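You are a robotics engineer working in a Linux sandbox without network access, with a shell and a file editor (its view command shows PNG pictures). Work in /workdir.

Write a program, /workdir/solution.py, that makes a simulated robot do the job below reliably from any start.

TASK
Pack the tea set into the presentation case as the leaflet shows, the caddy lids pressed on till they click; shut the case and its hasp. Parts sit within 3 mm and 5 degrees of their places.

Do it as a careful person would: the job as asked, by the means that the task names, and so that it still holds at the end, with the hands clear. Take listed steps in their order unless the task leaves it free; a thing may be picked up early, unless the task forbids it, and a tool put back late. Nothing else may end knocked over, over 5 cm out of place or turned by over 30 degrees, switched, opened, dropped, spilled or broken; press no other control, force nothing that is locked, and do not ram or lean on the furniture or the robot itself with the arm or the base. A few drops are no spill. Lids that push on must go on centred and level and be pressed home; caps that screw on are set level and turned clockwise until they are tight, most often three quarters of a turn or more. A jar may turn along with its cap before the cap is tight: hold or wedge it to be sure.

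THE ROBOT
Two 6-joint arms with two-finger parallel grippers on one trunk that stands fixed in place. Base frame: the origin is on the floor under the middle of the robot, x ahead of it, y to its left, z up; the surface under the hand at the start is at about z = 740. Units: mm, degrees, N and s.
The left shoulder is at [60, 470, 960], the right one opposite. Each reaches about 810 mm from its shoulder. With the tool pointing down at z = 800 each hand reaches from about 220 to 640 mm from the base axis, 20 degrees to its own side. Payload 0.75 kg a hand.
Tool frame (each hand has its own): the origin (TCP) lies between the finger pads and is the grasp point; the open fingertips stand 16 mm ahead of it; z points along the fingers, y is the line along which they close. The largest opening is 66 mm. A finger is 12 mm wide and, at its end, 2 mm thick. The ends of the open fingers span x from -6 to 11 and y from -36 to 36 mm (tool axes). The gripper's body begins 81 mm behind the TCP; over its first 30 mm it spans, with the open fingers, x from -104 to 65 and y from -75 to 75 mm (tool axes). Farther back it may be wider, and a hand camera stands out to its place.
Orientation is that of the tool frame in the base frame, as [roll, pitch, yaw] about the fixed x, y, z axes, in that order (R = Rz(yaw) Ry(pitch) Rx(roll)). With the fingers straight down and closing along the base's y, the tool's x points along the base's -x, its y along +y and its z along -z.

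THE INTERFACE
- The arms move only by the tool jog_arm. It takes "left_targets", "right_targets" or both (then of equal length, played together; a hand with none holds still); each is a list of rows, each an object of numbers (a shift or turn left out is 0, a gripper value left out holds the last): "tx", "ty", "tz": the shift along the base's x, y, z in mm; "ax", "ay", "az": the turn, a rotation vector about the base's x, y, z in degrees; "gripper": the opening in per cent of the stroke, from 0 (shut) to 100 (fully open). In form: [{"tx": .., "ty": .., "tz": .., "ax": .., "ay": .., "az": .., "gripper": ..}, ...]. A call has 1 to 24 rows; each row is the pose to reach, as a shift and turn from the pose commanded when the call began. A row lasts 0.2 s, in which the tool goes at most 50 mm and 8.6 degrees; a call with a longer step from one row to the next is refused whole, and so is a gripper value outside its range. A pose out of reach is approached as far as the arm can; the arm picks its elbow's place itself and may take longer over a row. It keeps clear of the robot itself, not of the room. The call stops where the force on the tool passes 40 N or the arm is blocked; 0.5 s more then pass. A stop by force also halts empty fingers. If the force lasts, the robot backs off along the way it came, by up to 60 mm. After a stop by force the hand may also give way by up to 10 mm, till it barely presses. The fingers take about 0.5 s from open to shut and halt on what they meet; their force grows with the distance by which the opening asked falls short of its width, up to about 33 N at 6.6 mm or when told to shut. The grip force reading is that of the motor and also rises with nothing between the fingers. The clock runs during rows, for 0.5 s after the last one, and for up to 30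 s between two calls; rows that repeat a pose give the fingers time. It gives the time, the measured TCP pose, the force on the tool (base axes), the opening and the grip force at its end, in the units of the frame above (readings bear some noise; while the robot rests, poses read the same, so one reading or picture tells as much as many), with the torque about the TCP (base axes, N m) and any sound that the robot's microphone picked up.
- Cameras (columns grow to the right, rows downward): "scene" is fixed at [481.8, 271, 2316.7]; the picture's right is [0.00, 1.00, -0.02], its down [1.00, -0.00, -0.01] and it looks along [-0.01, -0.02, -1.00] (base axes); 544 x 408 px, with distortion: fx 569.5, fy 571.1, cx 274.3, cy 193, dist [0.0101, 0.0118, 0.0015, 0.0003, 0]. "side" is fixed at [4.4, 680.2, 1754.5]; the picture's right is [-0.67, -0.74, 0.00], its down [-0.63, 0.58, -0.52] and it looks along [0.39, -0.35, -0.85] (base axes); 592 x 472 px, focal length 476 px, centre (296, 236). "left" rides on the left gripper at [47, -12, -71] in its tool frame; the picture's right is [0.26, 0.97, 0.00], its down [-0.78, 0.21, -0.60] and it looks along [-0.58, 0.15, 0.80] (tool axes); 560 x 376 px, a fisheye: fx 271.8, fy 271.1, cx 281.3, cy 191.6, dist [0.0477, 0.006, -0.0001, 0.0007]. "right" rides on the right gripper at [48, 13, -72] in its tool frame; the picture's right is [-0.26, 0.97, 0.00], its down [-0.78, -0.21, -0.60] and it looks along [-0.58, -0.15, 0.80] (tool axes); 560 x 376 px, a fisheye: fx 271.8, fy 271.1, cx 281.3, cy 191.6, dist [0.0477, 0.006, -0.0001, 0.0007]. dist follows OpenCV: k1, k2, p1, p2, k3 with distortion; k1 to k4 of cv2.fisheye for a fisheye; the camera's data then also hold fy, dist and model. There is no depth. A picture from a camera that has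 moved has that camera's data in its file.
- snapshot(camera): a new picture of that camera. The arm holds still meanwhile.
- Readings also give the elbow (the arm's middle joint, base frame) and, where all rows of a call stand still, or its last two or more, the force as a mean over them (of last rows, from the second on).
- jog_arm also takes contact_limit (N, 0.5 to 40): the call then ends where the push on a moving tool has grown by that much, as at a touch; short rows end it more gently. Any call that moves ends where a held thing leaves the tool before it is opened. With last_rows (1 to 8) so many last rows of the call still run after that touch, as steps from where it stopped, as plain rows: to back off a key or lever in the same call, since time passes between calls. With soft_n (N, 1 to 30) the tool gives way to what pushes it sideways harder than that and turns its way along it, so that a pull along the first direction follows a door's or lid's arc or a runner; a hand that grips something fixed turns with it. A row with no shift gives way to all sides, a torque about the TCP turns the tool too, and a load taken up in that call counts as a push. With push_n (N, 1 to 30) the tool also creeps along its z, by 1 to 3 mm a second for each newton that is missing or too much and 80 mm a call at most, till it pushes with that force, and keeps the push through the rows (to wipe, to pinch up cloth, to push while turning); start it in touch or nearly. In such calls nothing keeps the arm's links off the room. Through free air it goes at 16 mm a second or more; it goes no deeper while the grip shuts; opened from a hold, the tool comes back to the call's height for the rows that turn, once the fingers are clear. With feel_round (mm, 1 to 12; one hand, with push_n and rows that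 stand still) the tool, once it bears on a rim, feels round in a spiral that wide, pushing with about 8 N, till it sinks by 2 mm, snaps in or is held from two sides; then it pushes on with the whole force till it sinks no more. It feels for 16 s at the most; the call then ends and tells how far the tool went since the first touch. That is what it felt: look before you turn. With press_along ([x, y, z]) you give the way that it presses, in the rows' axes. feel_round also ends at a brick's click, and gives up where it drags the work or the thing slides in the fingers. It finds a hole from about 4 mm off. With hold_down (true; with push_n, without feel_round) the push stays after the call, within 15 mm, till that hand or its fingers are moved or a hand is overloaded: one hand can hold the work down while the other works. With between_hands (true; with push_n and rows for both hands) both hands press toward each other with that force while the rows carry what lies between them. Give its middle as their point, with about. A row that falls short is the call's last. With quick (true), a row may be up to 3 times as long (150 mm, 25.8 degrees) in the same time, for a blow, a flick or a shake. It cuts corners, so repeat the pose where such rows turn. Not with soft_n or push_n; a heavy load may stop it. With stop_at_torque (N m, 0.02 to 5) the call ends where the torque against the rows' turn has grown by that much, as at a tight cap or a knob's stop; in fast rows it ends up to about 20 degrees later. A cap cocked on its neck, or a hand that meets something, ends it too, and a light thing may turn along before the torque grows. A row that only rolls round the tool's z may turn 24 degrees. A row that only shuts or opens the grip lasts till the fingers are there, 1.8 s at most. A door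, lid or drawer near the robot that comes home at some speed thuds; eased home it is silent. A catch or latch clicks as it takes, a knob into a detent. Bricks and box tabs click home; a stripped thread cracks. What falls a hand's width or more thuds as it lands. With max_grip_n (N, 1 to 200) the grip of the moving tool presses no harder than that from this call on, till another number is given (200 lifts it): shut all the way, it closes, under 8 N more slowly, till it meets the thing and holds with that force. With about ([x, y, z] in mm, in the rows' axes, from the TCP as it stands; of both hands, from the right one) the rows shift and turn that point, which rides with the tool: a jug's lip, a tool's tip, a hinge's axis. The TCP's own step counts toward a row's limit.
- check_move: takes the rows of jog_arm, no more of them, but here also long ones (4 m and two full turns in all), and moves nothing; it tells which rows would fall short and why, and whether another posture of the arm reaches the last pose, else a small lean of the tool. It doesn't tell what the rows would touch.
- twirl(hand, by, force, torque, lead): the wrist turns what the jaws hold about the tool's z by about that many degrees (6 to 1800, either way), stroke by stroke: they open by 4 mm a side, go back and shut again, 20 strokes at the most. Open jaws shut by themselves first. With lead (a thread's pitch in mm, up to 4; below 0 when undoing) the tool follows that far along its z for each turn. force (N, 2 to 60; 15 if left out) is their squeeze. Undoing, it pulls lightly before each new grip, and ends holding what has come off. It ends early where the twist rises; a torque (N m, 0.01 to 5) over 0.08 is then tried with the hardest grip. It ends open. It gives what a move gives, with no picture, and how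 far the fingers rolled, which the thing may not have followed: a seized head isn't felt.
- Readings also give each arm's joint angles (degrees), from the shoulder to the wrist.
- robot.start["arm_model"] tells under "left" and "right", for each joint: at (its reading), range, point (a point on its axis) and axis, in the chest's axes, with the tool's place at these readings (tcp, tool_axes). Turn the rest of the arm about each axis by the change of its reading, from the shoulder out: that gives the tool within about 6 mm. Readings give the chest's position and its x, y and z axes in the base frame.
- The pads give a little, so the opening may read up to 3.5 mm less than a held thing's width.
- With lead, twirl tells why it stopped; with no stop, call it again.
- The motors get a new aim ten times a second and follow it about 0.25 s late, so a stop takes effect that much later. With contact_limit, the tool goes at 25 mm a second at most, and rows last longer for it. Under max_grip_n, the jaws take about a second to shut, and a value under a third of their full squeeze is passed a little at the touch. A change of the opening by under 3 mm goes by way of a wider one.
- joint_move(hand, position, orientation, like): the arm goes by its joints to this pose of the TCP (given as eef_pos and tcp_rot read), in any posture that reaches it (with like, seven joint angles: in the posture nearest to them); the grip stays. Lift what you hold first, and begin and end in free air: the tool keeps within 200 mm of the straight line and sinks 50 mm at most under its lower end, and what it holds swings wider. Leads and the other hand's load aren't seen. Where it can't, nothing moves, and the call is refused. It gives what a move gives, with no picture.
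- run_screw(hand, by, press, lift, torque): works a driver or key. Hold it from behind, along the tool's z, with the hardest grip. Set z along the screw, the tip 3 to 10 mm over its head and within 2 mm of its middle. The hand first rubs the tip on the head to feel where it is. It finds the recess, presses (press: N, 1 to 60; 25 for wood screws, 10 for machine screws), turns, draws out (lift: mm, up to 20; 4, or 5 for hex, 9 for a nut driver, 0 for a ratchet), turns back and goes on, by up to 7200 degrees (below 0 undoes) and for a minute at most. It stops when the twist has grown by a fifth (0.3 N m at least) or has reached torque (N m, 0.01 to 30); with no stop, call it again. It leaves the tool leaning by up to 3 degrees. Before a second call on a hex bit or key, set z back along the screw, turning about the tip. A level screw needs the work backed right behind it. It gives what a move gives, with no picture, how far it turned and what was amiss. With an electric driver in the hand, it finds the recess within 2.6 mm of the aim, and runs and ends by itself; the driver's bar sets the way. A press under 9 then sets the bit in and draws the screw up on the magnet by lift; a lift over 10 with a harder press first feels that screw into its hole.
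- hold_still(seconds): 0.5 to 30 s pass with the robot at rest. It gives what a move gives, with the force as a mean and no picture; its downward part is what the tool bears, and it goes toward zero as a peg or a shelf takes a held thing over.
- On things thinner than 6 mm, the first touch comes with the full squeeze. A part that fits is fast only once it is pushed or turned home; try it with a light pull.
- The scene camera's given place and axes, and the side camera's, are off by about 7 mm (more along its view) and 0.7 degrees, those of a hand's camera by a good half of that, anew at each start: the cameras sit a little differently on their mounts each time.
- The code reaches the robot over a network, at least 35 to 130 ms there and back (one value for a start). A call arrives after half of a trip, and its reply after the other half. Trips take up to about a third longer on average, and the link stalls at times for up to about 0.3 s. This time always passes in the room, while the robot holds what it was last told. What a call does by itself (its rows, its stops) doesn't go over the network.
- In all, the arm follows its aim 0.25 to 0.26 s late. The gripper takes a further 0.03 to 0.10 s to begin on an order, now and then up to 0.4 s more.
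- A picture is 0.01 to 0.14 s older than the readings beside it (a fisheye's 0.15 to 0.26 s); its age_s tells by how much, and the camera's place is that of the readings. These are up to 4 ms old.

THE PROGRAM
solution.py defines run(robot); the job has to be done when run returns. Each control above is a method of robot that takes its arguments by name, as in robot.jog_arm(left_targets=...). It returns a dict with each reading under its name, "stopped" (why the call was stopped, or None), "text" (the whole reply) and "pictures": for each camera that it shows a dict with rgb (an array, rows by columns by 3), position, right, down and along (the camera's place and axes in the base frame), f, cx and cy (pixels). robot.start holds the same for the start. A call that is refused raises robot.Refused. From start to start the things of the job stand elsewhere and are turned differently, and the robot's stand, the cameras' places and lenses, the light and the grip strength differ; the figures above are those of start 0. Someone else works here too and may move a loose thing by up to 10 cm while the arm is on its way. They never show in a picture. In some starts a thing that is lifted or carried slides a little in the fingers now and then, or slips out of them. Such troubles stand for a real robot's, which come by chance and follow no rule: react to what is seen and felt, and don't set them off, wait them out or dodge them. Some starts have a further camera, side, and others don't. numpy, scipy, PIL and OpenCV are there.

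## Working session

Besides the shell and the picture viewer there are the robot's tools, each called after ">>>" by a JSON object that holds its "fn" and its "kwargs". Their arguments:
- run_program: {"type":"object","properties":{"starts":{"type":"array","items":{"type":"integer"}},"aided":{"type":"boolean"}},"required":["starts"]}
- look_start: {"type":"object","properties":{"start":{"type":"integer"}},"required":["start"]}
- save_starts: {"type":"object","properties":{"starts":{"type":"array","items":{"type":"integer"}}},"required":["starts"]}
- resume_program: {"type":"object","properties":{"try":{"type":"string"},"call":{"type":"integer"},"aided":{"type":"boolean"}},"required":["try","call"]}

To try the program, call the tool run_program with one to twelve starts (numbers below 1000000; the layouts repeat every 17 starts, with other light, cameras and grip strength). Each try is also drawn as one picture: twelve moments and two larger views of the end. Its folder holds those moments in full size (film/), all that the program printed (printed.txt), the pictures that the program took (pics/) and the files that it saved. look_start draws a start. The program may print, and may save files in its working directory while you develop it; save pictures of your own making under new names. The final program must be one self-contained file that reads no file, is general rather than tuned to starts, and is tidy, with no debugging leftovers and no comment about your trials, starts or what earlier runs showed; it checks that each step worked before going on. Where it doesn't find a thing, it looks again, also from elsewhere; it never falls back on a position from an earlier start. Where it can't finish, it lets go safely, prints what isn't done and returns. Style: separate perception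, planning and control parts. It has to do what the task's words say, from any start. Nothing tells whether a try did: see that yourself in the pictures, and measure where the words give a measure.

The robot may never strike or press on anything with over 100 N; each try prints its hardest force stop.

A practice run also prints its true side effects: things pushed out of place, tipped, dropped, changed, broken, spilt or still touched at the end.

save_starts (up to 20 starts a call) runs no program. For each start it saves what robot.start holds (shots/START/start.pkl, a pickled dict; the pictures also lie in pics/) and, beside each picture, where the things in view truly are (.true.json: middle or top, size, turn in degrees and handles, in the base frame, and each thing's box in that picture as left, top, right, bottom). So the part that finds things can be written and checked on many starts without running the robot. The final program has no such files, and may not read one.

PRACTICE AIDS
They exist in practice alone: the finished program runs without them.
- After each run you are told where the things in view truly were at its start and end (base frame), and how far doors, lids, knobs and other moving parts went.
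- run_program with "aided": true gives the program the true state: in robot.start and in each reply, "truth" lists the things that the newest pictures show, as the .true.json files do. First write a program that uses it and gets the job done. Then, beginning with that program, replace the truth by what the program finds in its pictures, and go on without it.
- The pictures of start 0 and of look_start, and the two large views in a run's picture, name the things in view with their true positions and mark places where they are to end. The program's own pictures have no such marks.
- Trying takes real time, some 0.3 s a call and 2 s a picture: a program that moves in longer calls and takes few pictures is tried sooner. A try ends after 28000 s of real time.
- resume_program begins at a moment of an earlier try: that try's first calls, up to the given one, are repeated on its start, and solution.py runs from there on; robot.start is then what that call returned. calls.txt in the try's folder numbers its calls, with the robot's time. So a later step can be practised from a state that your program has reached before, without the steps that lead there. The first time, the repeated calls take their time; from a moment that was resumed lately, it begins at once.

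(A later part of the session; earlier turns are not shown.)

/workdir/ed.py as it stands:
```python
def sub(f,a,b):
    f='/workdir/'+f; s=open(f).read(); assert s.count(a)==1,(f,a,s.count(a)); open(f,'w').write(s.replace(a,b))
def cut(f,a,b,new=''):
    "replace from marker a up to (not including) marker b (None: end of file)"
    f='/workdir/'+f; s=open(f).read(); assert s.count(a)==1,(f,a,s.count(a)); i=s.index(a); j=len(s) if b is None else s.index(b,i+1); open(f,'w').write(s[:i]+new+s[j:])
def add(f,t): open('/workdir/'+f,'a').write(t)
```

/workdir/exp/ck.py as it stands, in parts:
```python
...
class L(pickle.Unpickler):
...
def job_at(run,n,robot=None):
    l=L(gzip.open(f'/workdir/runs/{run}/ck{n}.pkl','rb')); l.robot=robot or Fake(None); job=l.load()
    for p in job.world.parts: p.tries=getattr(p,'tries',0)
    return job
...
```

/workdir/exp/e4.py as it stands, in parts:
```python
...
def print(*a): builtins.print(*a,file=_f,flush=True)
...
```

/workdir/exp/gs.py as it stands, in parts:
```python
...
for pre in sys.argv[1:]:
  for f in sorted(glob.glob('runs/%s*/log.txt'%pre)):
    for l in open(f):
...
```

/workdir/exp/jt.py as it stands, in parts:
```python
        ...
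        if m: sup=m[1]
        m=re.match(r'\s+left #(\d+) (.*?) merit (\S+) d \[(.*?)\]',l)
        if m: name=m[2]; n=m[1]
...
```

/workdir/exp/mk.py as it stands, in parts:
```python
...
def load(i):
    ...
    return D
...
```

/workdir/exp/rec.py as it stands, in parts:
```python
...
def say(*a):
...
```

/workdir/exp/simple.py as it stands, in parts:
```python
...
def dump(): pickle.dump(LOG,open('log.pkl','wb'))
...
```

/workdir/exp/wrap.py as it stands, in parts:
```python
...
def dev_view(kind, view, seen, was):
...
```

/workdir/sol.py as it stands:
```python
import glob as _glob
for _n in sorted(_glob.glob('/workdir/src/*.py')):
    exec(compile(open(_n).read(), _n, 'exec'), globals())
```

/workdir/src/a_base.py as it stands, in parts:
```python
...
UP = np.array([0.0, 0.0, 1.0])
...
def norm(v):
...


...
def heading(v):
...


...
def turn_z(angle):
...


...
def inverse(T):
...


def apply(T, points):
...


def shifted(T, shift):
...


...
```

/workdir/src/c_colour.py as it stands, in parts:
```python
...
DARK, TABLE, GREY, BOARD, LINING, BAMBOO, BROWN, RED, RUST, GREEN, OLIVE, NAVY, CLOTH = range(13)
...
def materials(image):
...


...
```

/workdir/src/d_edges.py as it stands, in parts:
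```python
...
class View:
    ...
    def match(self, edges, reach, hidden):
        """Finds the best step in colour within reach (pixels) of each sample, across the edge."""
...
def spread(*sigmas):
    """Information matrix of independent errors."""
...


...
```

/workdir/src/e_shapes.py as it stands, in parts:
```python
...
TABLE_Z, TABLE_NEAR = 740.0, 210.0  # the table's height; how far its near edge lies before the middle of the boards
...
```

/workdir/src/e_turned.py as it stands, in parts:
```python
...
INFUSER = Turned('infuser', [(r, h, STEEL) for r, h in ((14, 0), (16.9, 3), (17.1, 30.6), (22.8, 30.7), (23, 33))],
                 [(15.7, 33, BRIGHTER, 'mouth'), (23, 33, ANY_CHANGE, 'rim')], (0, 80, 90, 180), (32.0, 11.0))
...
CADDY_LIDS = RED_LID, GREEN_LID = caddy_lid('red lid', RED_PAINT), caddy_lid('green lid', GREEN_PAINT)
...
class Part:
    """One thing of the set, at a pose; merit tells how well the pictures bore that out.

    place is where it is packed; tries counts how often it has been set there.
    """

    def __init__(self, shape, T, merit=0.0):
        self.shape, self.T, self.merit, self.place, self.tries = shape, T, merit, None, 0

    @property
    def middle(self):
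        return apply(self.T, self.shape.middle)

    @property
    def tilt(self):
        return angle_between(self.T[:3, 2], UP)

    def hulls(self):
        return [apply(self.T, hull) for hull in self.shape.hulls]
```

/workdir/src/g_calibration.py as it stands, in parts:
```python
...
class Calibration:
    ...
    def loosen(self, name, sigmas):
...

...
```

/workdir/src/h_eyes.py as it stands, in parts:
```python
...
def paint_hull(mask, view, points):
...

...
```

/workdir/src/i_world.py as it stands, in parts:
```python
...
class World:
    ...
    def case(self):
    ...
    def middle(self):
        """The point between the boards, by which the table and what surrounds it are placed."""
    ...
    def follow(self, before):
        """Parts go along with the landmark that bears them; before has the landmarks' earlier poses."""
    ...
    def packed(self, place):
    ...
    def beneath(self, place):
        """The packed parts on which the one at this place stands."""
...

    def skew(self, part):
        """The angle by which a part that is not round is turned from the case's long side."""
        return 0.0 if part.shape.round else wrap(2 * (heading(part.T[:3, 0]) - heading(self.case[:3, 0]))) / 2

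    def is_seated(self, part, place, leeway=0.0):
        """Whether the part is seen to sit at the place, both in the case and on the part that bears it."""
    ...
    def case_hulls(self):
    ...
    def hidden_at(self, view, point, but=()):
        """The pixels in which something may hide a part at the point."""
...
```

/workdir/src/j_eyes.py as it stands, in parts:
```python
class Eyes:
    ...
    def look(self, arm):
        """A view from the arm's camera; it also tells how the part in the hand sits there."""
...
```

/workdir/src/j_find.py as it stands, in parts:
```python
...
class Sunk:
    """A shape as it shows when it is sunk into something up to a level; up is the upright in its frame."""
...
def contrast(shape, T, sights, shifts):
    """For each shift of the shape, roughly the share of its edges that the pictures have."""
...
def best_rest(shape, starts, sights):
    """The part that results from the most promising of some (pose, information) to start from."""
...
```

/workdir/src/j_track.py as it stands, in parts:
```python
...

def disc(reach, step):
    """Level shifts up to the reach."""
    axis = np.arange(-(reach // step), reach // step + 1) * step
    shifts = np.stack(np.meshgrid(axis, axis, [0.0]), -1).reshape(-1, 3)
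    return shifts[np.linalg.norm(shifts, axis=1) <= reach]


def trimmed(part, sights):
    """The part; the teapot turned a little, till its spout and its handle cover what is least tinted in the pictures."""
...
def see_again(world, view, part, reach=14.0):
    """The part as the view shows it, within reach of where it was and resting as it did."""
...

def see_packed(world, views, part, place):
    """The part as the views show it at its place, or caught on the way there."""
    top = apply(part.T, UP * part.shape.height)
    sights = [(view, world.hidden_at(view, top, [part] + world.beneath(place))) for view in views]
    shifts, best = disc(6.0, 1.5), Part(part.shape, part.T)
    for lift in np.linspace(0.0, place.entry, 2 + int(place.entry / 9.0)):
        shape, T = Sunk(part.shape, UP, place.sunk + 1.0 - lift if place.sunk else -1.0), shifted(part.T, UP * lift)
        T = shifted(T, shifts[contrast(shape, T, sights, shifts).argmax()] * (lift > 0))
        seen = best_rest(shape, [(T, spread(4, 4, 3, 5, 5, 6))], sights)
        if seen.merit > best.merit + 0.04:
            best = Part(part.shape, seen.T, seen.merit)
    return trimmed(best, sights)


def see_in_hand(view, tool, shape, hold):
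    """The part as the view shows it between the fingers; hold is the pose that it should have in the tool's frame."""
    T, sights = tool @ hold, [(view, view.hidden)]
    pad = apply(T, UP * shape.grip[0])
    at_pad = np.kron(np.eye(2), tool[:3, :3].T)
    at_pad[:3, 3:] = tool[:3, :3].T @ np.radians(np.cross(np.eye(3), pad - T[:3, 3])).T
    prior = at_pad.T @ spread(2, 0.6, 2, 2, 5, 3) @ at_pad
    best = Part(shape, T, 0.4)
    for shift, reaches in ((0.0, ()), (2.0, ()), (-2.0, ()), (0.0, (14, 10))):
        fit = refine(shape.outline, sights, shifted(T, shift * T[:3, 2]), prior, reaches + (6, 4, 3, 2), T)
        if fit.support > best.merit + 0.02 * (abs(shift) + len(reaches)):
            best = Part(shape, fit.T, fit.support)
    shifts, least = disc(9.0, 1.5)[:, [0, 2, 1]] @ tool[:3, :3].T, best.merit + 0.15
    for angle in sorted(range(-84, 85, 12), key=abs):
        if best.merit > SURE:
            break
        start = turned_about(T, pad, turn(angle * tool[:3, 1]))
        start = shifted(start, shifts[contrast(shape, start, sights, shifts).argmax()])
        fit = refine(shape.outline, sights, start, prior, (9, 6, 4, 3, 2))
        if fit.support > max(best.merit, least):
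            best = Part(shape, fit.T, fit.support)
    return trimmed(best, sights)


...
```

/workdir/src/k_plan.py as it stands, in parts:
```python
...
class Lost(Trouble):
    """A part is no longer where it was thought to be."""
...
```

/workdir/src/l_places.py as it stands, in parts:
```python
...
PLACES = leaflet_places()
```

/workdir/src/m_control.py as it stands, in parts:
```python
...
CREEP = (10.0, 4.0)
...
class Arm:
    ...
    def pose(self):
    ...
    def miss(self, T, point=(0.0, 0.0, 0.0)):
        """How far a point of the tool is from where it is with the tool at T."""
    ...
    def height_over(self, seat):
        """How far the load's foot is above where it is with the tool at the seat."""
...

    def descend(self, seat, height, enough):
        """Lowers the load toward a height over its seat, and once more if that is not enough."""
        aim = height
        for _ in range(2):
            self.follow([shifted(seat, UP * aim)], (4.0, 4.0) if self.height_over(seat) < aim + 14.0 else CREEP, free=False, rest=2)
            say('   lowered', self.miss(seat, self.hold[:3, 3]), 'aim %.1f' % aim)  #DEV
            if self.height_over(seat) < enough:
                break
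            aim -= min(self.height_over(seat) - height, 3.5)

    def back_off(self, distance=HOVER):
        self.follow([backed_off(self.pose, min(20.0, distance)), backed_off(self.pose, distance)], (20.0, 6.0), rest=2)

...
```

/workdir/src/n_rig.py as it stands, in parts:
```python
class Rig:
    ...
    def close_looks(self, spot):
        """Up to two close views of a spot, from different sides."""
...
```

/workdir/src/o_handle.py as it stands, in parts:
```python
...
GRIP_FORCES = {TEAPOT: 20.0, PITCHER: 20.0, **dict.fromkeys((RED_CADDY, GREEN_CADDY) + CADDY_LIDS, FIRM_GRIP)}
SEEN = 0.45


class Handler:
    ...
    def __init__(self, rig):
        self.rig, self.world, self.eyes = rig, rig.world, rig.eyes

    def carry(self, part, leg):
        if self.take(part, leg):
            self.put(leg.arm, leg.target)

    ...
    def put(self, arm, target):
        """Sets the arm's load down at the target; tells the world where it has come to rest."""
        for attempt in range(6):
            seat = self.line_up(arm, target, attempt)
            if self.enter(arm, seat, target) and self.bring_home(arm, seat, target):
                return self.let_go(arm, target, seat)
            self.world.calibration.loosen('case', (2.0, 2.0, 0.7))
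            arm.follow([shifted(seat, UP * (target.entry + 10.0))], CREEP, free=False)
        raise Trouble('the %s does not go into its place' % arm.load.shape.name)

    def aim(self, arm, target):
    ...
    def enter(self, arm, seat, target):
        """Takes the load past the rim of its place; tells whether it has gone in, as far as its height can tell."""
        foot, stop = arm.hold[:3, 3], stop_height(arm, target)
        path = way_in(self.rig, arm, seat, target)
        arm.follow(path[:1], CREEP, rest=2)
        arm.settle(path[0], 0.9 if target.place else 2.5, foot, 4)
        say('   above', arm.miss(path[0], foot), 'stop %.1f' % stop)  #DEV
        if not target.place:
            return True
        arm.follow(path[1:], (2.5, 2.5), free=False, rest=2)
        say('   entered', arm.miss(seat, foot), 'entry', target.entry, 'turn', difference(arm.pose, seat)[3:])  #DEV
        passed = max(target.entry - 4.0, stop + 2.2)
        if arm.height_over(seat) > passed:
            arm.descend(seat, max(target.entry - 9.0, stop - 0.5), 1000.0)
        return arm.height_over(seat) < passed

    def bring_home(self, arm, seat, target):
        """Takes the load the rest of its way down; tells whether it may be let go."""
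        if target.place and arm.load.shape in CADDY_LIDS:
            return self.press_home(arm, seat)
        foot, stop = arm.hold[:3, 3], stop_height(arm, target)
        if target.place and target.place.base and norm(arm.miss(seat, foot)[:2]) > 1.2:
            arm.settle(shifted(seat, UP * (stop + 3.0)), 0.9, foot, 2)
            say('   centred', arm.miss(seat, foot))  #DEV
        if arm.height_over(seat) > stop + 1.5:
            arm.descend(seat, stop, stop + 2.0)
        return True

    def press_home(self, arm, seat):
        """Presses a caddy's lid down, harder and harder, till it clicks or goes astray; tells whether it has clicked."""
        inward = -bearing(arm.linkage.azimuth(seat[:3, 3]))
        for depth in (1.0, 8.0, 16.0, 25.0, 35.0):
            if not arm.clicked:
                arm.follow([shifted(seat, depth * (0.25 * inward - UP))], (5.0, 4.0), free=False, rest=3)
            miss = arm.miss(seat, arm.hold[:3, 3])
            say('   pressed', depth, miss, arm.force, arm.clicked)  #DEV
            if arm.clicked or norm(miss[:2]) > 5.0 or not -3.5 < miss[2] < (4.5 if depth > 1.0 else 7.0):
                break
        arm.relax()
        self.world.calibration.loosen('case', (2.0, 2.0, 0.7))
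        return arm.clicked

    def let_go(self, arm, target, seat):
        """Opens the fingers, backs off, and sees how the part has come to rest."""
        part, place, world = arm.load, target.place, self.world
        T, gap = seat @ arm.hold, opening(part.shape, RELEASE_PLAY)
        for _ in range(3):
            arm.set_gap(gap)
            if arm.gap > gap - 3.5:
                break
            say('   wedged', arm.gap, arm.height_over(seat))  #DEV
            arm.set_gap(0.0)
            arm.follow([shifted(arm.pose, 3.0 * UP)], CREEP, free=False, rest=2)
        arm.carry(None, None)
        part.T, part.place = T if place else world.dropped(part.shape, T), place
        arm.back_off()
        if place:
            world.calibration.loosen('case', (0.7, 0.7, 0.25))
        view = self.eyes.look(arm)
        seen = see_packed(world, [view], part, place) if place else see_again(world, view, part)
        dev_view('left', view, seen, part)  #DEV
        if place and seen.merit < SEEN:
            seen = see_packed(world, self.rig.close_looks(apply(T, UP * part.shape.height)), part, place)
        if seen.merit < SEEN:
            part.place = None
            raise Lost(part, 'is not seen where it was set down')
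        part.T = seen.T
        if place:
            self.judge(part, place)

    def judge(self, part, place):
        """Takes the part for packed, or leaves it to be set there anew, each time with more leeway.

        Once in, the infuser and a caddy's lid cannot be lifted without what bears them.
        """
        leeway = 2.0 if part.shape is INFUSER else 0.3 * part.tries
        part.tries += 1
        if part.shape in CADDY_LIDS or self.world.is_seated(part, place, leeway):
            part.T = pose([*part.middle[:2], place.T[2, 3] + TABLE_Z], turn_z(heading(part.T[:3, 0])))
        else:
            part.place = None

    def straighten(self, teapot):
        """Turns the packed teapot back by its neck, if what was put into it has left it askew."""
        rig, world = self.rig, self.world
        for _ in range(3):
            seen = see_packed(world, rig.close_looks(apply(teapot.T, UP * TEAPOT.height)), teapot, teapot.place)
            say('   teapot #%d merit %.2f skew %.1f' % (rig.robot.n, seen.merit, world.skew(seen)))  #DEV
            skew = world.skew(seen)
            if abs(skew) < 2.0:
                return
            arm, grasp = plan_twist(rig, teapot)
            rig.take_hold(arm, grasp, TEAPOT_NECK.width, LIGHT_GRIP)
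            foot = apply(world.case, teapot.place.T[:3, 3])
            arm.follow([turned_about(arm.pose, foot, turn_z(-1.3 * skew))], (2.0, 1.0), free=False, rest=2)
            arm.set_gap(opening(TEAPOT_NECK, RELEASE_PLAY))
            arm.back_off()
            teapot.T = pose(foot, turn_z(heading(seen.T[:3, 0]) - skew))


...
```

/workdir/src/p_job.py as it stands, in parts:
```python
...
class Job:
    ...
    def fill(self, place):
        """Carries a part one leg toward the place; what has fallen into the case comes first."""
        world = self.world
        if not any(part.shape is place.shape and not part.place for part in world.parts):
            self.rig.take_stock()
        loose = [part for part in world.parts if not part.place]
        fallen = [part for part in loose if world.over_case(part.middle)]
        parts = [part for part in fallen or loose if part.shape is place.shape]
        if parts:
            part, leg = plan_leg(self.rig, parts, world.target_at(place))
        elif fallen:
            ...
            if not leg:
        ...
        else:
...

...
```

```bash
cd /workdir && cat > exp/sp2.py <<'EOF'
from ck import *
def items(f):
    f=open(f,'rb')
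    while True:
        try: run,i,W,v,part,place,tr=L(f).load()
        except EOFError: return
        v.raw=cv2.imdecode(v.raw,1); v.image=cv2.GaussianBlur(v.raw.astype(np.float32),(0,0),0.6)*np.float32(v.gains); v.labels=materials(v.image)
        g=np.zeros_like(v.hidden); paint_hull(g,v,W.case_hulls()[0]); v.labels[(g>0)&(v.labels==BOARD)]=GREY
        cs=[t for t in tr if t['name']=='presentation case']; true=None
        if cs:
            T=pose([*cs[0]['centre'][:2],740],turn_z(cs[0]['yaw']))@pose([0,4.0,0]); goal=apply(place.T,part.shape.middle)
            c=[(apply(inverse(T),np.array(t['centre']))-goal,t.get('tilt',0)) for t in tr if t not in cs]
            if c:
                true=min(c,key=lambda c:norm(c[0]))
                if norm(true[0])>45: true=None
        yield run,i,W,v,part,place,true
def desc(W,seen,place):
    return np.r_[seen.merit,apply(inverse(W.case),seen.middle)-apply(place.T,seen.shape.middle),seen.tilt]
if __name__=='__main__':
    R=[]
    for run,i,W,v,part,place,true in items('/tmp/sp_%s.pkl'%sys.argv[1]):
        if any(b is None for b in W.beneath(place)): continue
        top=apply(part.T,UP*part.shape.height); sights=[(v,W.hidden_at(v,top,[part]+W.beneath(place)))]
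        goal=W.case@place.T; T=pose([*part.T[:2,3],goal[2,3]],turn_z(heading(part.T[:3,0])))
        shape=Sunk(part.shape,UP,place.sunk+1 if place.sunk else -1)
        a=best_rest(shape,[(T,spread(3,3,.6,1.2,1.2,6))],sights); a=Part(part.shape,a.T,a.merit)
        b=see_packed(W,[v],part,place)
        R.append((run,i,place.name,part.shape.name,desc(W,a,place),desc(W,b,place),true))
    pickle.dump(R,open('/tmp/r_%s.pkl'%sys.argv[1],'wb'))
EOF
(./py exp/sp2.py a > /tmp/a.txt 2>&1 &  ./py exp/sp2.py b > /tmp/b.txt 2>&1; wait); cat /tmp/a.txt /tmp/b.txt | cut -c1-150
cat > exp/sp3.py <<'EOF'
import pickle,numpy as np,collections
np.set_printoptions(precision=2,suppress=True,linewidth=200)
R=pickle.load(open('/tmp/r_a.pkl','rb'))+pickle.load(open('/tmp/r_b.pkl','rb'))
D=collections.defaultdict(list)
for r in R: D[r[3]].append(r)
for k,v in D.items():
    ok=[r for r in v if r[6] is not None and abs(r[6][0][2])<1.6 and r[6][1]<3 and np.hypot(*r[6][0][:2])<3.5]
    A=np.array([r[4] for r in ok]); B=np.array([r[5] for r in ok]); T=np.array([r[6][0] for r in ok])
    print('%-11s n %d/%d merit min %.2f med %.2f | free gain max %.2f | seated err mean %s rms %.2f | free err rms %.2f z %.1f+-%.1f | true z %.1f'%(k,len(ok),len(v),A[:,0].min(),np.median(A[:,0]),(B[:,0]-A[:,0]).max(),(A[:,1:3]-T[:,:2]).mean(0),np.sqrt(((A[:,1:3]-T[:,:2])**2).sum(1).mean()),np.sqrt(((B[:,1:3]-T[:,:2])**2).sum(1).mean()),B[:,3].mean(),B[:,3].std(),T[:,2].mean()))
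for r in R:
    good=r[6] is not None and abs(r[6][0][2])<1.6 and r[6][1]<3 and np.hypot(*r[6][0][:2])<3.5
    if (r[6] is not None and not good) or r[5][0]-r[4][0]>0.05 or r[4][0]<0.55: print(r[0],r[1],r[2],'seated',r[4],'free',r[5],'true',r[6])
EOF
./py exp/sp3.py
```

```text
teapot      n 23/24 merit min 0.71 med 0.80 | free gain max 0.01 | seated err mean [1.65 0.31] rms 1.82 | free err rms 1.83 z -0.0+-0.3 | true z 0.2
pitcher     n 24/24 merit min 0.80 med 0.85 | free gain max 0.04 | seated err mean [0.03 0.18] rms 0.63 | free err rms 0.77 z 1.2+-0.3 | true z 0.2
infuser     n 22/23 merit min 0.71 med 0.76 | free gain max 0.03 | seated err mean [0.35 0.45] rms 0.97 | free err rms 0.97 z 0.2+-0.5 | true z -0.0
sieve       n 21/22 merit min 0.71 med 0.78 | free gain max 0.01 | seated err mean [0.13 0.27] rms 0.66 | free err rms 0.66 z 0.3+-0.2 | true z -0.7
teapot lid  n 31/32 merit min 0.63 med 0.73 | free gain max 0.07 | seated err mean [0.26 0.68] rms 1.09 | free err rms 1.09 z 0.2+-1.0 | true z 0.0
red caddy   n 21/21 merit min 0.60 med 0.67 | free gain max 0.05 | seated err mean [0.02 0.66] rms 1.02 | free err rms 1.40 z -0.6+-0.6 | true z 0.2
green caddy n 21/21 merit min 0.57 med 0.66 | free gain max 0.09 | seated err mean [0.35 1.04] rms 1.44 | free err rms 1.43 z -0.7+-0.8 | true z 0.2Traceback (most recent call last):
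  File "/workdir/exp/sp3.py", line 9, in <module>
    print('%-11s n %d/%d merit min %.2f med %.2f | free gain max %.2f | seated err mean %s rms %.2f | free err rms %.2f z %.1f+-%.1f | true z %.1f'%(k,len(ok),len(v),A[:,0].min(),np.median(A[:,0]),(B[:,0]-A[:,0]).max(),(A[:,1:3]-T[:,:2]).mean(0),np.sqrt(((A[:,1:3]-T[:,:2])**2).sum(1).mean()),np.sqrt(((B[:,1:3]-T[:,:2])**2).sum(1).mean()),B[:,3].mean(),B[:,3].std(),T[:,2].mean()))
                                                                                                                                                                      ~^^^^^
IndexError: too many indices for array: array is 1-dimensional, but 2 were indexed
```

```bash
cd /workdir && sed -i 's/^    A=np.array(\[r\[4\] for r in ok\])/    if not ok: print(k,"none ok",[r[6] for r in v[:3]]); continue\n&/; s/^for r in R:$/for r in [r for r in R if r[3] not in ("red lid","green lid")]:/' exp/sp3.py && ./py exp/sp3.py | tail -n +8
```

```text
red lid none ok [None, None, None]
green lid none ok [None, None, None]
saucer      n 85/85 merit min 0.67 med 0.74 | free gain max 0.12 | seated err mean [0.02 0.47] rms 0.89 | free err rms 1.26 z 0.5+-1.5 | true z 0.3
cup         n 87/90 merit min 0.64 med 0.81 | free gain max 0.02 | seated err mean [0.16 0.02] rms 0.79 | free err rms 0.87 z 0.2+-0.4 | true z -0.6
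scoop none ok [None, None, None]
025_start0 244 sieve seated [ 0.83 -0.8  -3.02  0.12  0.22] free [ 0.82 -1.02 -3.01  0.59  0.98] true (array([-1.52, -3.42, -0.7 ]), 0)
025_start0 444 saucer 2 seated [ 0.73  0.5  -1.63 -0.22  0.29] free [ 0.84  1.33 -1.23  4.66  2.14] true (array([ 0.34, -1.2 ,  0.3 ]), 0)
025_start1 242 green caddy seated [ 0.64 -0.04 -0.55 -0.35  0.53] free [ 0.7  -0.14 -0.37 -1.63  1.34] true (array([-0.3, -1.8,  0.2]), 0)
025_start1 385 saucer 4 seated [ 0.74  0.19  0.49 -0.1   0.3 ] free [0.8  0.38 0.   1.22 2.69] true (array([0. , 0.3, 0.3]), 0)
025_start2 374 saucer 2 seated [ 0.69 -0.5   0.13  0.01  0.51] free [ 0.74 -1.11 -1.83  3.38  1.94] true (array([-1. ,  0.3,  0.3]), 0)
025_start2 499 cup 2 seated [ 0.56  0.42 -0.47 -0.02  1.06] free [ 0.73  0.88 -0.66  0.72  7.14] true (array([ 1.39, -1.32,  1.4 ]), 7)
025_start3 220 red caddy seated [ 0.69  0.52  0.9  -0.09  0.34] free [ 0.74 -0.5   1.71 -1.26  0.65] true (array([0.83, 0.5 , 0.2 ]), 0)
025_start3 406 saucer 1 seated [ 0.73  0.29 -0.1  -0.19  0.46] free [ 0.78 -0.97 -1.88  3.09  1.92] true (array([ 0.37, -0.63,  0.3 ]), 0)
025_start3 443 saucer 3 seated [ 0.69 -1.53  0.   -0.22  0.35] free [ 0.74 -1.71  0.41 -0.65  1.19] true (array([-2. , -0.7,  0.3]), 0)
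025_start7 96 teapot seated [ 0.76 -1.67  0.27 -0.05  0.27] free [ 0.74 -1.58  0.2  -0.14  0.52] true (array([-3.98, -0.41,  0.2 ]), 0)
025_start9 347 saucer 3 seated [ 0.71  0.07 -0.48 -0.04  0.37] free [ 0.78  0.7  -2.14  2.74  1.3 ] true (array([ 0. , -1.7,  0.3]), 0)
034_start11 312 green caddy seated [ 0.57  0.86  0.76 -0.17  0.49] free [ 0.66  0.7   0.51 -0.87  1.94] true (array([ 0.76, -0.59,  0.2 ]), 0)
034_start14 460 saucer 4 seated [ 0.69 -0.65 -0.07 -0.02  0.31] free [ 0.81 -2.1  -1.3   3.01  0.83] true (array([ 0.01, -0.54,  0.3 ]), 0)
034_start6 130 infuser seated [ 0.22  0.93 -0.57  0.    0.12] free [ 0.34 -4.56 -0.78 15.61  0.62] true None
034_start8 200 teapot lid seated [0.72 0.72 0.95 0.05 0.31] free [0.78 0.67 0.94 1.14 2.35] true (array([1.  , 0.2 , 0.05]), 0)
031_start13 309 saucer 2 seated [ 0.73  0.1  -0.37 -0.09  0.51] free [ 0.83 -0.49 -1.73  2.15  1.27] true (array([ 0.39, -1.34,  0.3 ]), 0)
031_start15 228 red caddy seated [ 0.6   0.11 -0.93  0.02  0.31] free [ 0.65  0.48 -0.18 -0.4   2.33] true (array([ 0.69, -2.59,  0.2 ]), 0)
031_start15 524 cup 3 seated [ 0.83 -1.75 -2.53  0.14  0.06] free [ 0.83 -1.81 -2.63  0.3   0.25] true (array([-1.25, -3.6 , -0.6 ]), 0)
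031_start5 299 saucer 1 seated [ 0.77 -0.24 -0.37 -0.23  0.1 ] free [0.86 0.77 0.12 2.94 1.34] true (array([ 0.16, -0.85,  0.3 ]), 0)
031_start5 362 saucer 3 seated [ 0.73 -0.3  -0.1  -0.19  0.48] free [ 0.79 -1.79  0.19  2.59  1.06] true (array([ 0.24, -1.01,  0.3 ]), 0)
038_start0 387 saucer 2 seated [ 0.74 -0.14 -0.3  -0.04  0.2 ] free [ 0.83  1.01 -0.32  3.97  0.87] true (array([0. , 0.3, 0.3]), 0)
038_start0 425 saucer 3 seated [ 0.67 -1.16  0.46 -0.05  0.44] free [ 0.76 -2.52  0.59  3.16  4.52] true (array([-2. , -0.7,  0.3]), 0)
038_start4 543 saucer 4 seated [ 0.72 -0.22  1.39  0.04  0.22] free [ 0.77  0.67 -1.46  3.83  5.83] true (array([-1. ,  1.3,  0.3]), 0)
038_start41 281 teapot lid seated [0.68 4.51 2.33 0.16 0.45] free [0.76 4.07 2.44 2.1  2.4 ] true (array([4.99, 1.67, 0.05]), 0)
038_start47 293 saucer 1 seated [ 0.72  0.33 -0.04 -0.11  0.1 ] free [ 0.79 -1.09 -2.    3.63  1.27] true (array([ 0.37, -0.63,  0.3 ]), 0)
038_start47 408 saucer 3 seated [ 0.75 -0.74 -1.47 -0.33  0.33] free [ 0.8  -1.06 -1.24  0.8   2.08] true (array([-0.6 , -1.07,  0.3 ]), 0)
038_start49 237 teapot lid seated [0.67 2.54 1.56 0.2  0.34] free [0.72 2.12 1.6  2.27 2.75] true (array([1.9 , 0.27, 0.05]), 0)
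038_start49 521 cup 1 seated [ 0.34  0.4  -0.1   0.07  0.08] free [ 0.45  0.17 -6.32  5.22  2.06] true (array([-1.75,  0.11,  3.4 ]), 53)
038_start6 237 teapot lid seated [ 0.71  2.11 -1.4   0.31  0.22] free [ 0.78  1.71 -1.27  2.24  2.5 ] true (array([ 1.94, -1.27,  0.05]), 0)
```

```bash
cd /workdir && grep -A4 -E "trouble: .*(slipped|not where|not seen)" runs/0{22,23,24,25,31,34,38}*/log.txt | grep -E "trouble|stock" | sed 's/np.float64//g; s/array//g; s/runs.//; s/.log.txt//' | cut -c1-170
```

```text
023_start14:!! trouble: the saucer is not where it was
023_start14-  stock [('cup', (0.69), ([ 656., -327.,  762.]), 64), ('cup', (0.46), ([ 427., -329.,  765.]), 0), ('saucer', (0.86), ([ 528., -325.,  755.]), 0)] unsure 2 s
023_start14-  stock [('cup', (0.61), ([ 654., -328.,  765.]), 67)] unsure 0 spots 1 missing ['cup']
023_start14-  stock [] unsure 0 spots 0 missing ['cup']
023_start14:!! trouble: the saucer is not where it was
023_start14-  stock [('saucer', (0.87), ([302., -56., 747.]), 0), ('cup', (0.62), ([ 427., -339.,  765.]), 0)] unsure 1 spots 2 missing ['cup']
023_start14-  stock [('cup', (0.72), ([ 690., -258.,  757.]), 0)] unsure 0 spots 1 missing []
023_start14:!! trouble: the saucer is not where it was
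023_start14-  stock [('saucer', (0.78), ([ 481., -493.,  752.]), 11)] unsure 0 spots 1 missing []
023_start14:!! trouble: the cup is not where it was
023_start3:!! trouble: the red lid is not seen where it was set down
023_start31:!! trouble: the red lid is not seen where it was set down
023_start4:!! trouble: the saucer has slipped out of the fingers
023_start4-  stock [('saucer', (0.81), ([334.,   5., 747.]), 0)] unsure 0 spots 3 missing []
023_start9:!! trouble: the green caddy is not seen where it was set down
023_start9-  stock [] unsure 0 spots 12 missing ['green caddy']
023_start9-  stock [] unsure 0 spots 10 missing ['green caddy']
023_start9-  stock [] unsure 0 spots 5 missing ['green caddy']
024_start13:!! trouble: the cup is not where it was
024_start13-  stock [('cup', (0.74), ([764., -75., 757.]), 0)] unsure 0 spots 0 missing []
024_start31:!! trouble: the red lid is not seen where it was set down
024_start31-  stock [] unsure 0 spots 0 missing ['red lid']
024_start4:!! trouble: the saucer is not seen where it was set down
024_start4-  stock [] unsure 0 spots 3 missing ['saucer']
024_start4-  stock [] unsure 0 spots 7 missing ['saucer']
024_start4-  stock [] unsure 0 spots 5 missing ['saucer']
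024_start4:!! trouble: the saucer is not seen where it was set down
024_start4-  stock [] unsure 0 spots 5 missing ['saucer', 'saucer']
024_start4-  stock [] unsure 0 spots 2 missing ['saucer', 'saucer']
024_start4-  stock [] unsure 0 spots 5 missing ['saucer', 'saucer']
025_start0:!! trouble: the green caddy is not where it was 
025_start0-!! trouble: the right arm was held up on its way 
025_start2:!! trouble: the cup is not where it was 
025_start2-  stock [('cup', (0.76), ([309., -55., 757.]), 0)] unsure 0 spots 0 missing []
025_start2:!! trouble: the scoop has slipped out of the fingers 
025_start2-  stock [('scoop', (0.85), ([ 416., -163.,  756.]), 0)] unsure 0 spots 0 missing []
025_start2:!! trouble: the scoop has slipped out of the fingers 
025_start2-  stock [('scoop', (0.57), ([ 420., -166.,  756.]), 0)] unsure 0 spots 0 missing []
025_start3:!! trouble: the green caddy is not where it was 
025_start3-  stock [('green caddy', (0.85), ([335., -45., 769.]), 0)] unsure 0 spots 0 missing []
031_start10:!! trouble: the red caddy is not where it was 
031_start10-  stock [('red caddy', (0.83), ([291., -49., 769.]), 0)] unsure 0 spots 0 missing []
031_start10:!! trouble: the green caddy is not where it was 
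031_start10-  stock [('green caddy', (0.83), ([290., -48., 769.]), 0)] unsure 0 spots 0 missing []
031_start4:!! trouble: the infuser has slipped out of the fingers 
031_start4-  stock [] unsure 0 spots 2 missing ['infuser']
031_start4-  stock [] unsure 0 spots 0 missing ['infuser']
034_start0:!! trouble: the teapot is not where it was 
034_start0-  stock [('teapot', (0.72), ([395., 481., 773.]), 0)] unsure 0 spots 0 missing []
034_start0:!! trouble: the infuser is not seen where it was set down 
034_start0-  stock [('infuser', (0.78), ([397., 600., 764.]), 180)] unsure 0 spots 0 missing []
034_start0-!! trouble: no way is found to take the infuser 
034_start11:!! trouble: the case is not where it was 
034_start6:!! trouble: the infuser is not seen where it was set down 
034_start6-  stock [] unsure 0 spots 1 missing ['infuser']
034_start6-  stock [] unsure 0 spots 0 missing ['infuser']
038_start0:!! trouble: the sieve is not where it was 
038_start0-  stock [('sieve', (0.87), ([508., 483., 758.]), 0)] unsure 0 spots 0 missing []
038_start4:!! trouble: the red caddy has slipped out of the fingers 
038_start4-  stock [('red caddy', (0.86), ([380., 269., 777.]), 0)] unsure 0 spots 0 missing []
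038_start4:!! trouble: the red caddy is not where it was 
038_start4-  stock [('red caddy', (0.88), ([467., 294., 777.]), 0)] unsure 0 spots 0 missing []
038_start4:!! trouble: the saucer has slipped out of the fingers 
038_start4-  stock [('saucer', (0.83), ([ 554., -486.,  747.]), 0)] unsure 0 spots 0 missing []
038_start41:!! trouble: the teapot has slipped out of the fingers 
038_start41-  stock [('teapot', (0.79), ([306., 349., 773.]), 0)] unsure 0 spots 0 missing []
038_start47:!! trouble: the saucer has slipped out of the fingers 
038_start47-  stock [('saucer', (0.79), ([268.,  55., 747.]), 0)] unsure 0 spots 0 missing []
038_start49:!! trouble: the cup is not where it was 
038_start49-!! trouble: the left arm was held up on its way 
038_start49:!! trouble: the cup is not where it was 
038_start49-  stock [('cup', (0.64), ([461., 217., 795.]), 54), ('cup', (0.61), ([ 523., -355.,  765.]), 0)] unsure 2 spots 3 missing ['cup', 'cup']
038_start49-  stock [('cup', (0.69), ([460., 217., 798.]), 53), ('cup', (0.6), ([ 524., -355.,  765.]), 0)] unsure 0 spots 1 missing []
038_start49:!! trouble: the cup has slipped out of the fingers 
038_start49-  stock [('cup', (0.67), ([465., 210., 794.]), 19)] unsure 1 spots 2 missing ['cup']
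038_start49-  stock [('cup', (0.78), ([464., 209., 797.]), 20)] unsure 0 spots 1 missing []
038_start49:!! trouble: the case is not where it was 
038_start49:!! trouble: the cup is not seen where it was set down 
038_start6:!! trouble: the teapot lid is not where it was 
038_start6-  stock [('teapot lid', (0.94), ([541., 468., 760.]), 0)] unsure 0 spots 1 missing []
038_start6:!! trouble: the saucer has slipped out of the fingers 
038_start6-  stock [('saucer', (0.69), ([452., 239., 778.]), 1)] unsure 1 spots 1 missing ['saucer']
038_start6-  stock [('saucer', (0.77), ([452., 238., 778.]), 1)] unsure 0 spots 0 missing []
```

```bash
cd /workdir && cat > exp/ls.py <<'EOF'
"ls.py RUNPREFIX.. -> heights on the way down"
import re,glob,sys,collections,numpy as np
D=collections.defaultdict(list)
for pre in sys.argv[1:]:
  for f in sorted(glob.glob('runs/%s*/log.txt'%pre)):
    seq=None
    for l in open(f):
        m=re.match(r' leg (.*?) (left|right) risk \S+ lean (\d+)(.*)',l)
        if m: place,lean,final=m[1],int(m[3]),'final' in m[4]
        m=re.match(r'\s+above \[(.*?)\] stop (\S+)',l)
        if m: stop=float(m[2]); seq=[]
        m=re.match(r'\s+(lowered|entered|centred) \[(.*?)\]',l)
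        if m and seq is not None: v=np.array(m[2].split(),float); seq.append((m[1][0],round(v[2]-stop,1),round(float(np.hypot(*v[:2])),1)))
        m=re.match(r'\s+left #(\d+) (.*?) merit (\S+) d \[(.*?)\]',l)
        if m and seq and final:
            D[m[2]].append((f.split('/')[1],m[1],lean,stop,seq,m[3])); seq=None
for k,v in D.items():
    if 'red lid'==k or 'green lid'==k: continue
    first=[next((h for t,h,_ in s[4] if t=='l'),s[4][0][1]) for s in v]; last=[s[4][-1][1] for s in v]
    print(k,len(v),'first',np.percentile(first,[0,50,90,100]).round(1),'last',np.percentile(last,[0,50,90,100]).round(1))
    for s,h in zip(v,first):
        if h>2.8: print('    ',*[str(x).replace('np.float64','').replace('(','').replace(')','') for x in s])
EOF
./py exp/ls.py 025 031 034 038
```

```text
Traceback (most recent call last):
  File "/workdir/exp/ls.py", line 15, in <module>
    if m and seq and final:
                     ^^^^^
NameError: name 'final' is not defined
```

```bash
cd /workdir && sed -i 's/^    seq=None$/    seq=final=None/' exp/ls.py && ./py exp/ls.py 025 031 034 038 | cut -c1-170
```

```text
teapot 24 first [-0.8  0.3  1.1  2. ] last [-0.8  0.2  0.9  1.6]
pitcher 24 first [-0.1  1.   1.4 19.6] last [-0.1  1.   1.4  1.8]
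     025_start9 87 30 0.8 ['e', 26.2, 3.1, 'l', 19.6, 1.3, 'l', 1.5, 1.0] 0.86
infuser 23 first [-1.9  0.4  1.2 10.9] last [-1.9  0.4  1.2 10.7]
     034_start6 130 1 6.5 ['e', 14.4, 2.3, 'c', 11.3, 4.1, 'l', 10.9, 4.8, 'l', 10.7, 5.0] 0.36
sieve 22 first [-2.   0.7  1.2  1.5] last [-2.   0.7  1.3  1.5]
teapot lid 32 first [0.6 1.5 2.5 2.7] last [0.4 1.4 1.9 2.5]
red caddy 21 first [-0.6  0.   1.  16.6] last [-0.6  0.   0.9 16.5]
     038_start6 264 10 0.0 ['e', 23.3, 1.6, 'l', 16.6, 4.9, 'l', 16.5, 5.2] 0.75
green caddy 21 first [-1.   0.3  1.   1.2] last [-1.   0.3  1.   1.2]
saucer 87 first [-2.1  0.4  1.1  1.6] last [-2.1  0.4  1.1  1.6]
cup 93 first [-5.1  0.4  1.4  4.9] last [-1.5  0.3  1.4  2.3]
     038_start49 521 0 0.0 ['e', 5.2, 2.2, 'l', 4.9, 2.5, 'c', 4.8, 1.4, 'l', 4.4, 2.4, 'l', 2.3, 3.8] 0.47
scoop 18 first [0.6 1.2 1.9 3.3] last [0.6 1.2 1.8 1.9]
     025_start1 475 10 0.0 ['e', 3.2, 1.6, 'l', 3.3, 1.7, 'l', 0.6, 2.5] 0.89
```

```bash
cd /workdir && cat > /tmp/p.py <<'EOF'
from ed import *
cut('src/j_track.py','def see_packed','def see_in_hand','''def see_packed(world, views, part, place):
    """The part as the views show it: seated at its place, unless they bear out much better that it is caught above it."""
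    top = apply(part.T, UP * part.shape.height)
    sights = [(view, world.hidden_at(view, top, [part] + world.beneath(place))) for view in views]
    seated, shifts = world.seated(part, place), disc(6.0, 1.5)

    def fitted(lift, prior, search):
        shape, T = Sunk(part.shape, UP, place.sunk + 1.0 - lift if place.sunk else -1.0), shifted(seated, UP * lift)
        if search:
            T = shifted(T, shifts[contrast(shape, T, sights, shifts).argmax()])
        seen = best_rest(shape, [(T, prior)], sights)
        return Part(part.shape, seen.T, seen.merit)

    fits = [fitted(0.0, SEATED, False), fitted(0.0, SEATED, True)]
    fits += [fitted(lift, ASKEW, lift > 0) for lift in np.linspace(0.0, place.entry, 2 + int(place.entry / 9.0))]
    handicaps = [0.0, 0.04] + [0.13] * (len(fits) - 2)
    return trimmed(fits[np.argmax([fit.merit - handicap for fit, handicap in zip(fits, handicaps)])], sights)


''')
sub('src/j_track.py','''def disc(reach''','''SEATED, ASKEW = spread(3, 3, 0.6, 1.2, 1.2, 6), spread(4, 4, 3, 5, 5, 6)


def disc(reach''')
sub('src/i_world.py','''    def skew(self''','''    def seated(self, part, place):
        """The part's pose, level and at the place's height."""
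        return pose([*part.middle[:2], place.T[2, 3] + TABLE_Z], turn_z(heading(part.T[:3, 0])))

    def place_under(self, part):
        """The open place, if any, in which the part seems to sit."""
        for place in PLACES:
            if place.shape is part.shape and not self.packed(place) and all(self.beneath(place)):
                if norm(part.middle - apply(self.case @ place.T, part.shape.middle)) < 8.0 and part.tilt < 15.0:
                    return place
        return None

    def skew(self''')
cut('src/m_control.py','    def descend(','    def back_off','''    def descend(self, seat, height):
        """Lowers the load toward a height over its seat; gives the height to which it has got."""
        self.follow([shifted(seat, UP * height)], (4.0, 4.0) if self.height_over(seat) < height + 14.0 else CREEP,
                    free=False, rest=2)
        say('   lowered', self.miss(seat, self.hold[:3, 3]), 'aim %.1f' % height)  #DEV
        return self.height_over(seat)

''')
sub('src/o_handle.py','stop - 0.5), 1000.0)','stop - 0.5))')
sub('src/o_handle.py','''        if arm.height_over(seat) > stop + 1.5:
            arm.descend(seat, stop, stop + 2.0)
        return True
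''','''        short = arm.height_over(seat) - stop
        if short > 1.5:
            short = arm.descend(seat, stop) - stop
        on_rim = target.place and short > BLOCKED and target.entry - stop - short < 8.0
        if short > 2.0 and not on_rim:
            short = arm.descend(seat, stop - min(short, 3.5)) - stop
        return not target.place or short < BLOCKED
''')
sub('src/o_handle.py','''SEEN = 0.45
''','''SEEN, WELL_SEEN = 0.45, 0.53
BLOCKED = 3.8  # a load that stays so far above where it is sent rests on something
''')
sub('src/o_handle.py','''        self.rig, self.world, self.eyes = rig, rig.world, rig.eyes

    def carry''','''        self.rig, self.world, self.eyes = rig, rig.world, rig.eyes
        self.refusals = dict.fromkeys(PLACES, 0)  # how often a part has been found sitting badly there
        self.clicked = set()  # the places at which a lid has clicked

    def carry''')
sub('src/o_handle.py','''self.press_home(arm, seat)
        foot''','''self.press_home(arm, seat, target.place)
        foot''')
sub('src/o_handle.py','def press_home(self, arm, seat):','def press_home(self, arm, seat, place):')
sub('src/o_handle.py','''(2.0, 2.0, 0.7))
        return arm.clicked''','''(2.0, 2.0, 0.7))
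        if arm.clicked:
            self.clicked.add(place)
        return arm.clicked''')
cut('src/o_handle.py','''        if place:
            world.calibration.loosen('case', (0.7''','    def straighten','''        if place:
            world.calibration.loosen('case', (0.7, 0.7, 0.25))
            return self.judge(part, place, [self.eyes.look(arm)])
        view = self.eyes.look(arm)
        seen = see_again(world, view, part)
        dev_view('left', view, seen, part)  #DEV
        if seen.merit < SEEN:
            raise Lost(part, 'is not seen where it was set down')
        part.T = seen.T

    def judge(self, part, place, views):
        """Takes the part for packed, or leaves it to be set there anew, each time with more leeway.

        Where the views leave a doubt, it looks from other sides. Once in, the infuser and a caddy's lid cannot be
        lifted without what bears them.
        """
        world = self.world
        leeway = 4.0 if part.shape in CADDY_LIDS else 2.0 if part.shape is INFUSER else 0.3 * self.refusals[place]
        seen = see_packed(world, views, part, place) if views else Part(part.shape, part.T)
        if views: dev_view('left', views[0], seen, part)  #DEV
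        part.place, part.judged = None, True
        if seen.merit < WELL_SEEN or not world.is_seated(seen, place, leeway):
            views = views + self.rig.close_looks(apply(part.T, UP * part.shape.height))
            seen = see_packed(world, views, part, place)
            dev_view('again', views[-1], seen, part)  #DEV
        if seen.merit < SEEN:
            raise Lost(part, 'is not seen where it was set down')
        if world.is_seated(seen, place, leeway) and (part.shape not in CADDY_LIDS or place in self.clicked):
            part.T, part.place = world.seated(seen, place), place
        else:
            part.T = seen.T
            self.refusals[place] += 1
            self.clicked.discard(place)

''')
sub('src/e_turned.py','''    place is where it is packed; tries counts how often it has been set there.
''','''    place is where it is packed; judged tells whether it has been looked at for that.
''')
sub('src/e_turned.py','self.place, self.tries = shape, T, merit, None, 0','self.place, self.judged = shape, T, merit, None, False')
sub('src/p_job.py','''        parts = [part for part in fallen or loose if part.shape is place.shape]
''','''        for part in fallen:
            if not part.judged and world.place_under(part):
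                return self.handler.judge(part, world.place_under(part), [])
        parts = [part for part in fallen or loose if part.shape is place.shape]
''')
EOF
./py /tmp/p.py; grep -n "tries" src/*.py | head -20; grep -n "class Trouble" -A12 src/*.py | head -40
```

```text
src/j_eyes.py:72:        """Places a new view; where it bears out a landmark poorly, it tries whether the landmarks have been nudged."""
src/m_control.py:145:    def settle(self, T, tolerance, point=(0.0, 0.0, 0.0), tries=4):
src/m_control.py:147:        for _ in range(tries):
src/m_control.py:158:        arrived = norm(self.miss(goal)) < 7.0 and self.settle(goal, 1.6, tries=2) < 3.5
src/n_rig.py:56:        if not route or arm.follow(route, rest=2, gap=gap)['stopped'] or arm.settle(goal, 12.0, tries=1) > 15.0:
src/o_shut.py:38:            arm.settle(goal, 1.5, tries=2)
src/p_job.py:37:    def insist(self, what, is_done, step, tries=4):
src/p_job.py:40:        for _ in range(tries):
src/k_plan.py:10:class Trouble(Exception):
src/k_plan.py-11-    """A step did not work out."""
src/k_plan.py-12-
src/k_plan.py-13-
src/k_plan.py-14-class Lost(Trouble):
src/k_plan.py-15-    """A part is no longer where it was thought to be."""
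src/k_plan.py-16-
src/k_plan.py-17-    def __init__(self, part, how):
src/k_plan.py-18-        super().__init__('the %s %s' % (part.shape.name, how))
src/k_plan.py-19-        self.part = part
src/k_plan.py-20-
src/k_plan.py-21-
src/k_plan.py-22-def between(a, b, shift_step, turn_step):
```

```bash
cd /workdir && cat > /tmp/p.py <<'EOF'
from ed import *
sub('src/o_handle.py','part.place, part.judged = None, True','part.place = None')
sub('src/o_handle.py','''            part.T = seen.T
            self.refusals''','''            part.T, part.refused = seen.T, True
            self.refusals''')
sub('src/e_turned.py','judged tells whether it has been looked at for that.','refused tells whether it has been found sitting badly at one.')
sub('src/e_turned.py','self.judged =','self.refused =')
sub('src/p_job.py','part.judged','part.refused')
sub('exp/ck.py',"p.tries=getattr(p,'tries',0)","p.refused=getattr(p,'refused',False)")
EOF
./py /tmp/p.py; cat > exp/sp4.py <<'EOF'
from sp2 import *
import collections
D=collections.defaultdict(list); E=collections.defaultdict(list)
for run,i,W,v,part,place,true in items('/tmp/sp_%s.pkl'%sys.argv[1]):
    if any(b is None for b in W.beneath(place)): continue
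    s=see_packed(W,[v],part,place); E[part.shape.name].append(np.r_[desc(W,s,place),W.is_seated(s,place)])
    part.T=W.seated(s,place)
    top=next((p for p in PLACES if p.base is place),None)
    if top:
        g=Part(top.shape,W.case@top.T); s=see_packed(W,[v],g,top); D[top.shape.name].append((s.merit,W.is_seated(s,top,2.0)))
np.set_printoptions(precision=2)
for k,v in D.items(): v=np.array(v); print('absent',k,len(v),np.sort(v[:,0])[-5:],'seated',np.sort(v[v[:,1]>0,0])[-3:])
for k,v in E.items(): v=np.array(v); print('there',k,len(v),np.sort(v[:,0])[:4],'refused',v[v[:,-1]==0][:,:5].tolist() and v[v[:,-1]==0][:,:5].round(1).tolist())
EOF
(./py exp/sp4.py a > /tmp/a.txt 2>&1 &  ./py exp/sp4.py b > /tmp/b.txt 2>&1; wait); cat /tmp/a.txt /tmp/b.txt | cut -c1-220
```

```text
absent infuser 12 [0.65 0.65 0.67 0.68 0.81] seated [0.46 0.46 0.46]
absent sieve 12 [0.37 0.39 0.4  0.42 0.43] seated [0.36 0.4  0.43]
absent teapot lid 12 [0.56 0.59 0.61 0.64 0.66] seated [0.61 0.64 0.66]
absent red lid 10 [0.53 0.53 0.55 0.55 0.57] seated [0.55 0.55 0.57]
absent green lid 10 [0.42 0.44 0.44 0.49 0.54] seated [0.44 0.44 0.49]
absent cup 42 [0.5  0.51 0.54 0.55 0.58] seated [0.38 0.48 0.54]
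there teapot 12 [0.73 0.74 0.75 0.76] refused []
there pitcher 12 [0.82 0.82 0.83 0.83] refused []
there infuser 12 [0.23 0.71 0.73 0.73] refused [[0.7, 1.3, -2.6, 0.3, 0.3]]
there sieve 11 [0.71 0.76 0.76 0.77] refused [[0.8, -0.8, -3.0, 0.1, 0.2], [0.8, 2.0, 0.4, 0.2, 0.1]]
there teapot lid 12 [0.63 0.7  0.7  0.72] refused [[0.7, 1.8, -1.2, -0.2, 0.7], [0.7, -0.6, 2.3, 0.1, 0.5], [0.7, -2.1, -2.2, -0.2, 0.9], [0.6, 1.9, 1.3, -0.1, 0.3]]
there red caddy 10 [0.63 0.65 0.65 0.67] refused []
there green caddy 10 [0.57 0.58 0.64 0.64] refused []
there red lid 10 [0.66 0.66 0.67 0.68] refused [[0.7, -1.0, 2.0, 0.3, 0.8], [0.7, -0.7, 2.0, 0.3, 0.6], [0.7, -1.6, 1.4, 0.2, 0.9], [0.7, -1.1, 1.9, 0.4, 0.5], [0.7, -1.5, 1.7, 0.4, 0.6]]
there green lid 10 [0.63 0.64 0.64 0.67] refused [[0.6, -0.0, 2.2, 0.5, 0.9], [0.6, -0.8, 1.9, 0.5, 0.9]]
there saucer 42 [0.69 0.69 0.69 0.7 ] refused []
there cup 47 [0.71 0.74 0.75 0.75] refused [[0.8, 0.2, -2.4, 0.2, 0.1], [0.7, 1.0, -0.8, 0.9, 7.2], [0.8, 2.1, 2.0, 0.1, 0.4], [0.8, 2.7, -0.2, 0.1, 0.1], [0.8, 0.6, -2.9, 0.3, 0.1], [0.8, -0.8, 1.9, -0.2, 0.4], [0.8, 1.
there scoop 10 [0.87 0.89 0.89 0.89] refused []
absent infuser 12 [0.49 0.57 0.63 0.65 0.69] seated [0.46 0.49 0.49]
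absent sieve 12 [0.4  0.41 0.43 0.45 0.49] seated [0.4  0.43 0.45]
absent teapot lid 11 [0.61 0.62 0.64 0.64 0.66] seated [0.64 0.64 0.66]
absent red lid 11 [0.49 0.52 0.52 0.52 0.53] seated [0.49 0.52 0.53]
absent green lid 11 [0.49 0.51 0.52 0.53 0.55] seated [0.51 0.52 0.53]
absent cup 43 [0.55 0.55 0.56 0.56 0.64] seated [0.55 0.55 0.55]
there teapot 12 [0.72 0.75 0.76 0.76] refused [[0.7, -0.4, -1.4, -0.1, 0.2]]
there pitcher 12 [0.8  0.81 0.83 0.84] refused []
there infuser 11 [0.71 0.74 0.74 0.74] refused []
there sieve 11 [0.76 0.77 0.77 0.79] refused [[0.8, 1.4, -1.6, -0.1, 0.2]]
there teapot lid 20 [0.67 0.67 0.68 0.69] refused [[0.7, 2.4, 1.2, 0.1, 0.4], [0.8, 3.2, -0.1, 0.0, 0.6], [0.7, 4.5, 2.3, 0.2, 0.5], [0.7, 3.9, 1.1, -0.0, 0.2], [0.7, 3.2, 0.7, 0.0, 0.3], [0.8, 1.7, -1.3, -0.5, 0.3], [0.
there red caddy 11 [0.6  0.61 0.62 0.62] refused []
there green caddy 11 [0.62 0.65 0.66 0.66] refused []
there red lid 11 [0.64 0.64 0.66 0.66] refused [[0.7, 1.5, 1.3, 0.5, 0.7]]
there green lid 11 [0.64 0.66 0.67 0.68] refused [[0.8, -1.3, 1.8, 0.4, 0.1], [0.6, 1.5, 1.5, 0.1, 0.1], [0.7, -1.3, 1.9, 0.4, 0.8]]
there saucer 43 [0.68 0.71 0.71 0.72] refused []
there cup 43 [0.39 0.64 0.74 0.75] refused [[0.8, 2.5, 0.1, 0.3, 0.1], [0.8, -1.0, 1.9, -0.2, 0.7], [0.8, -1.7, -2.5, 0.1, 0.1], [0.8, 1.9, 1.5, -0.0, 0.3], [0.6, -2.1, -0.7, -0.0, 0.3], [0.8, 0.8, -2.2, 0.2, 0.2], [0.8,
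there scoop 8 [0.85 0.87 0.87 0.88] refused []
```

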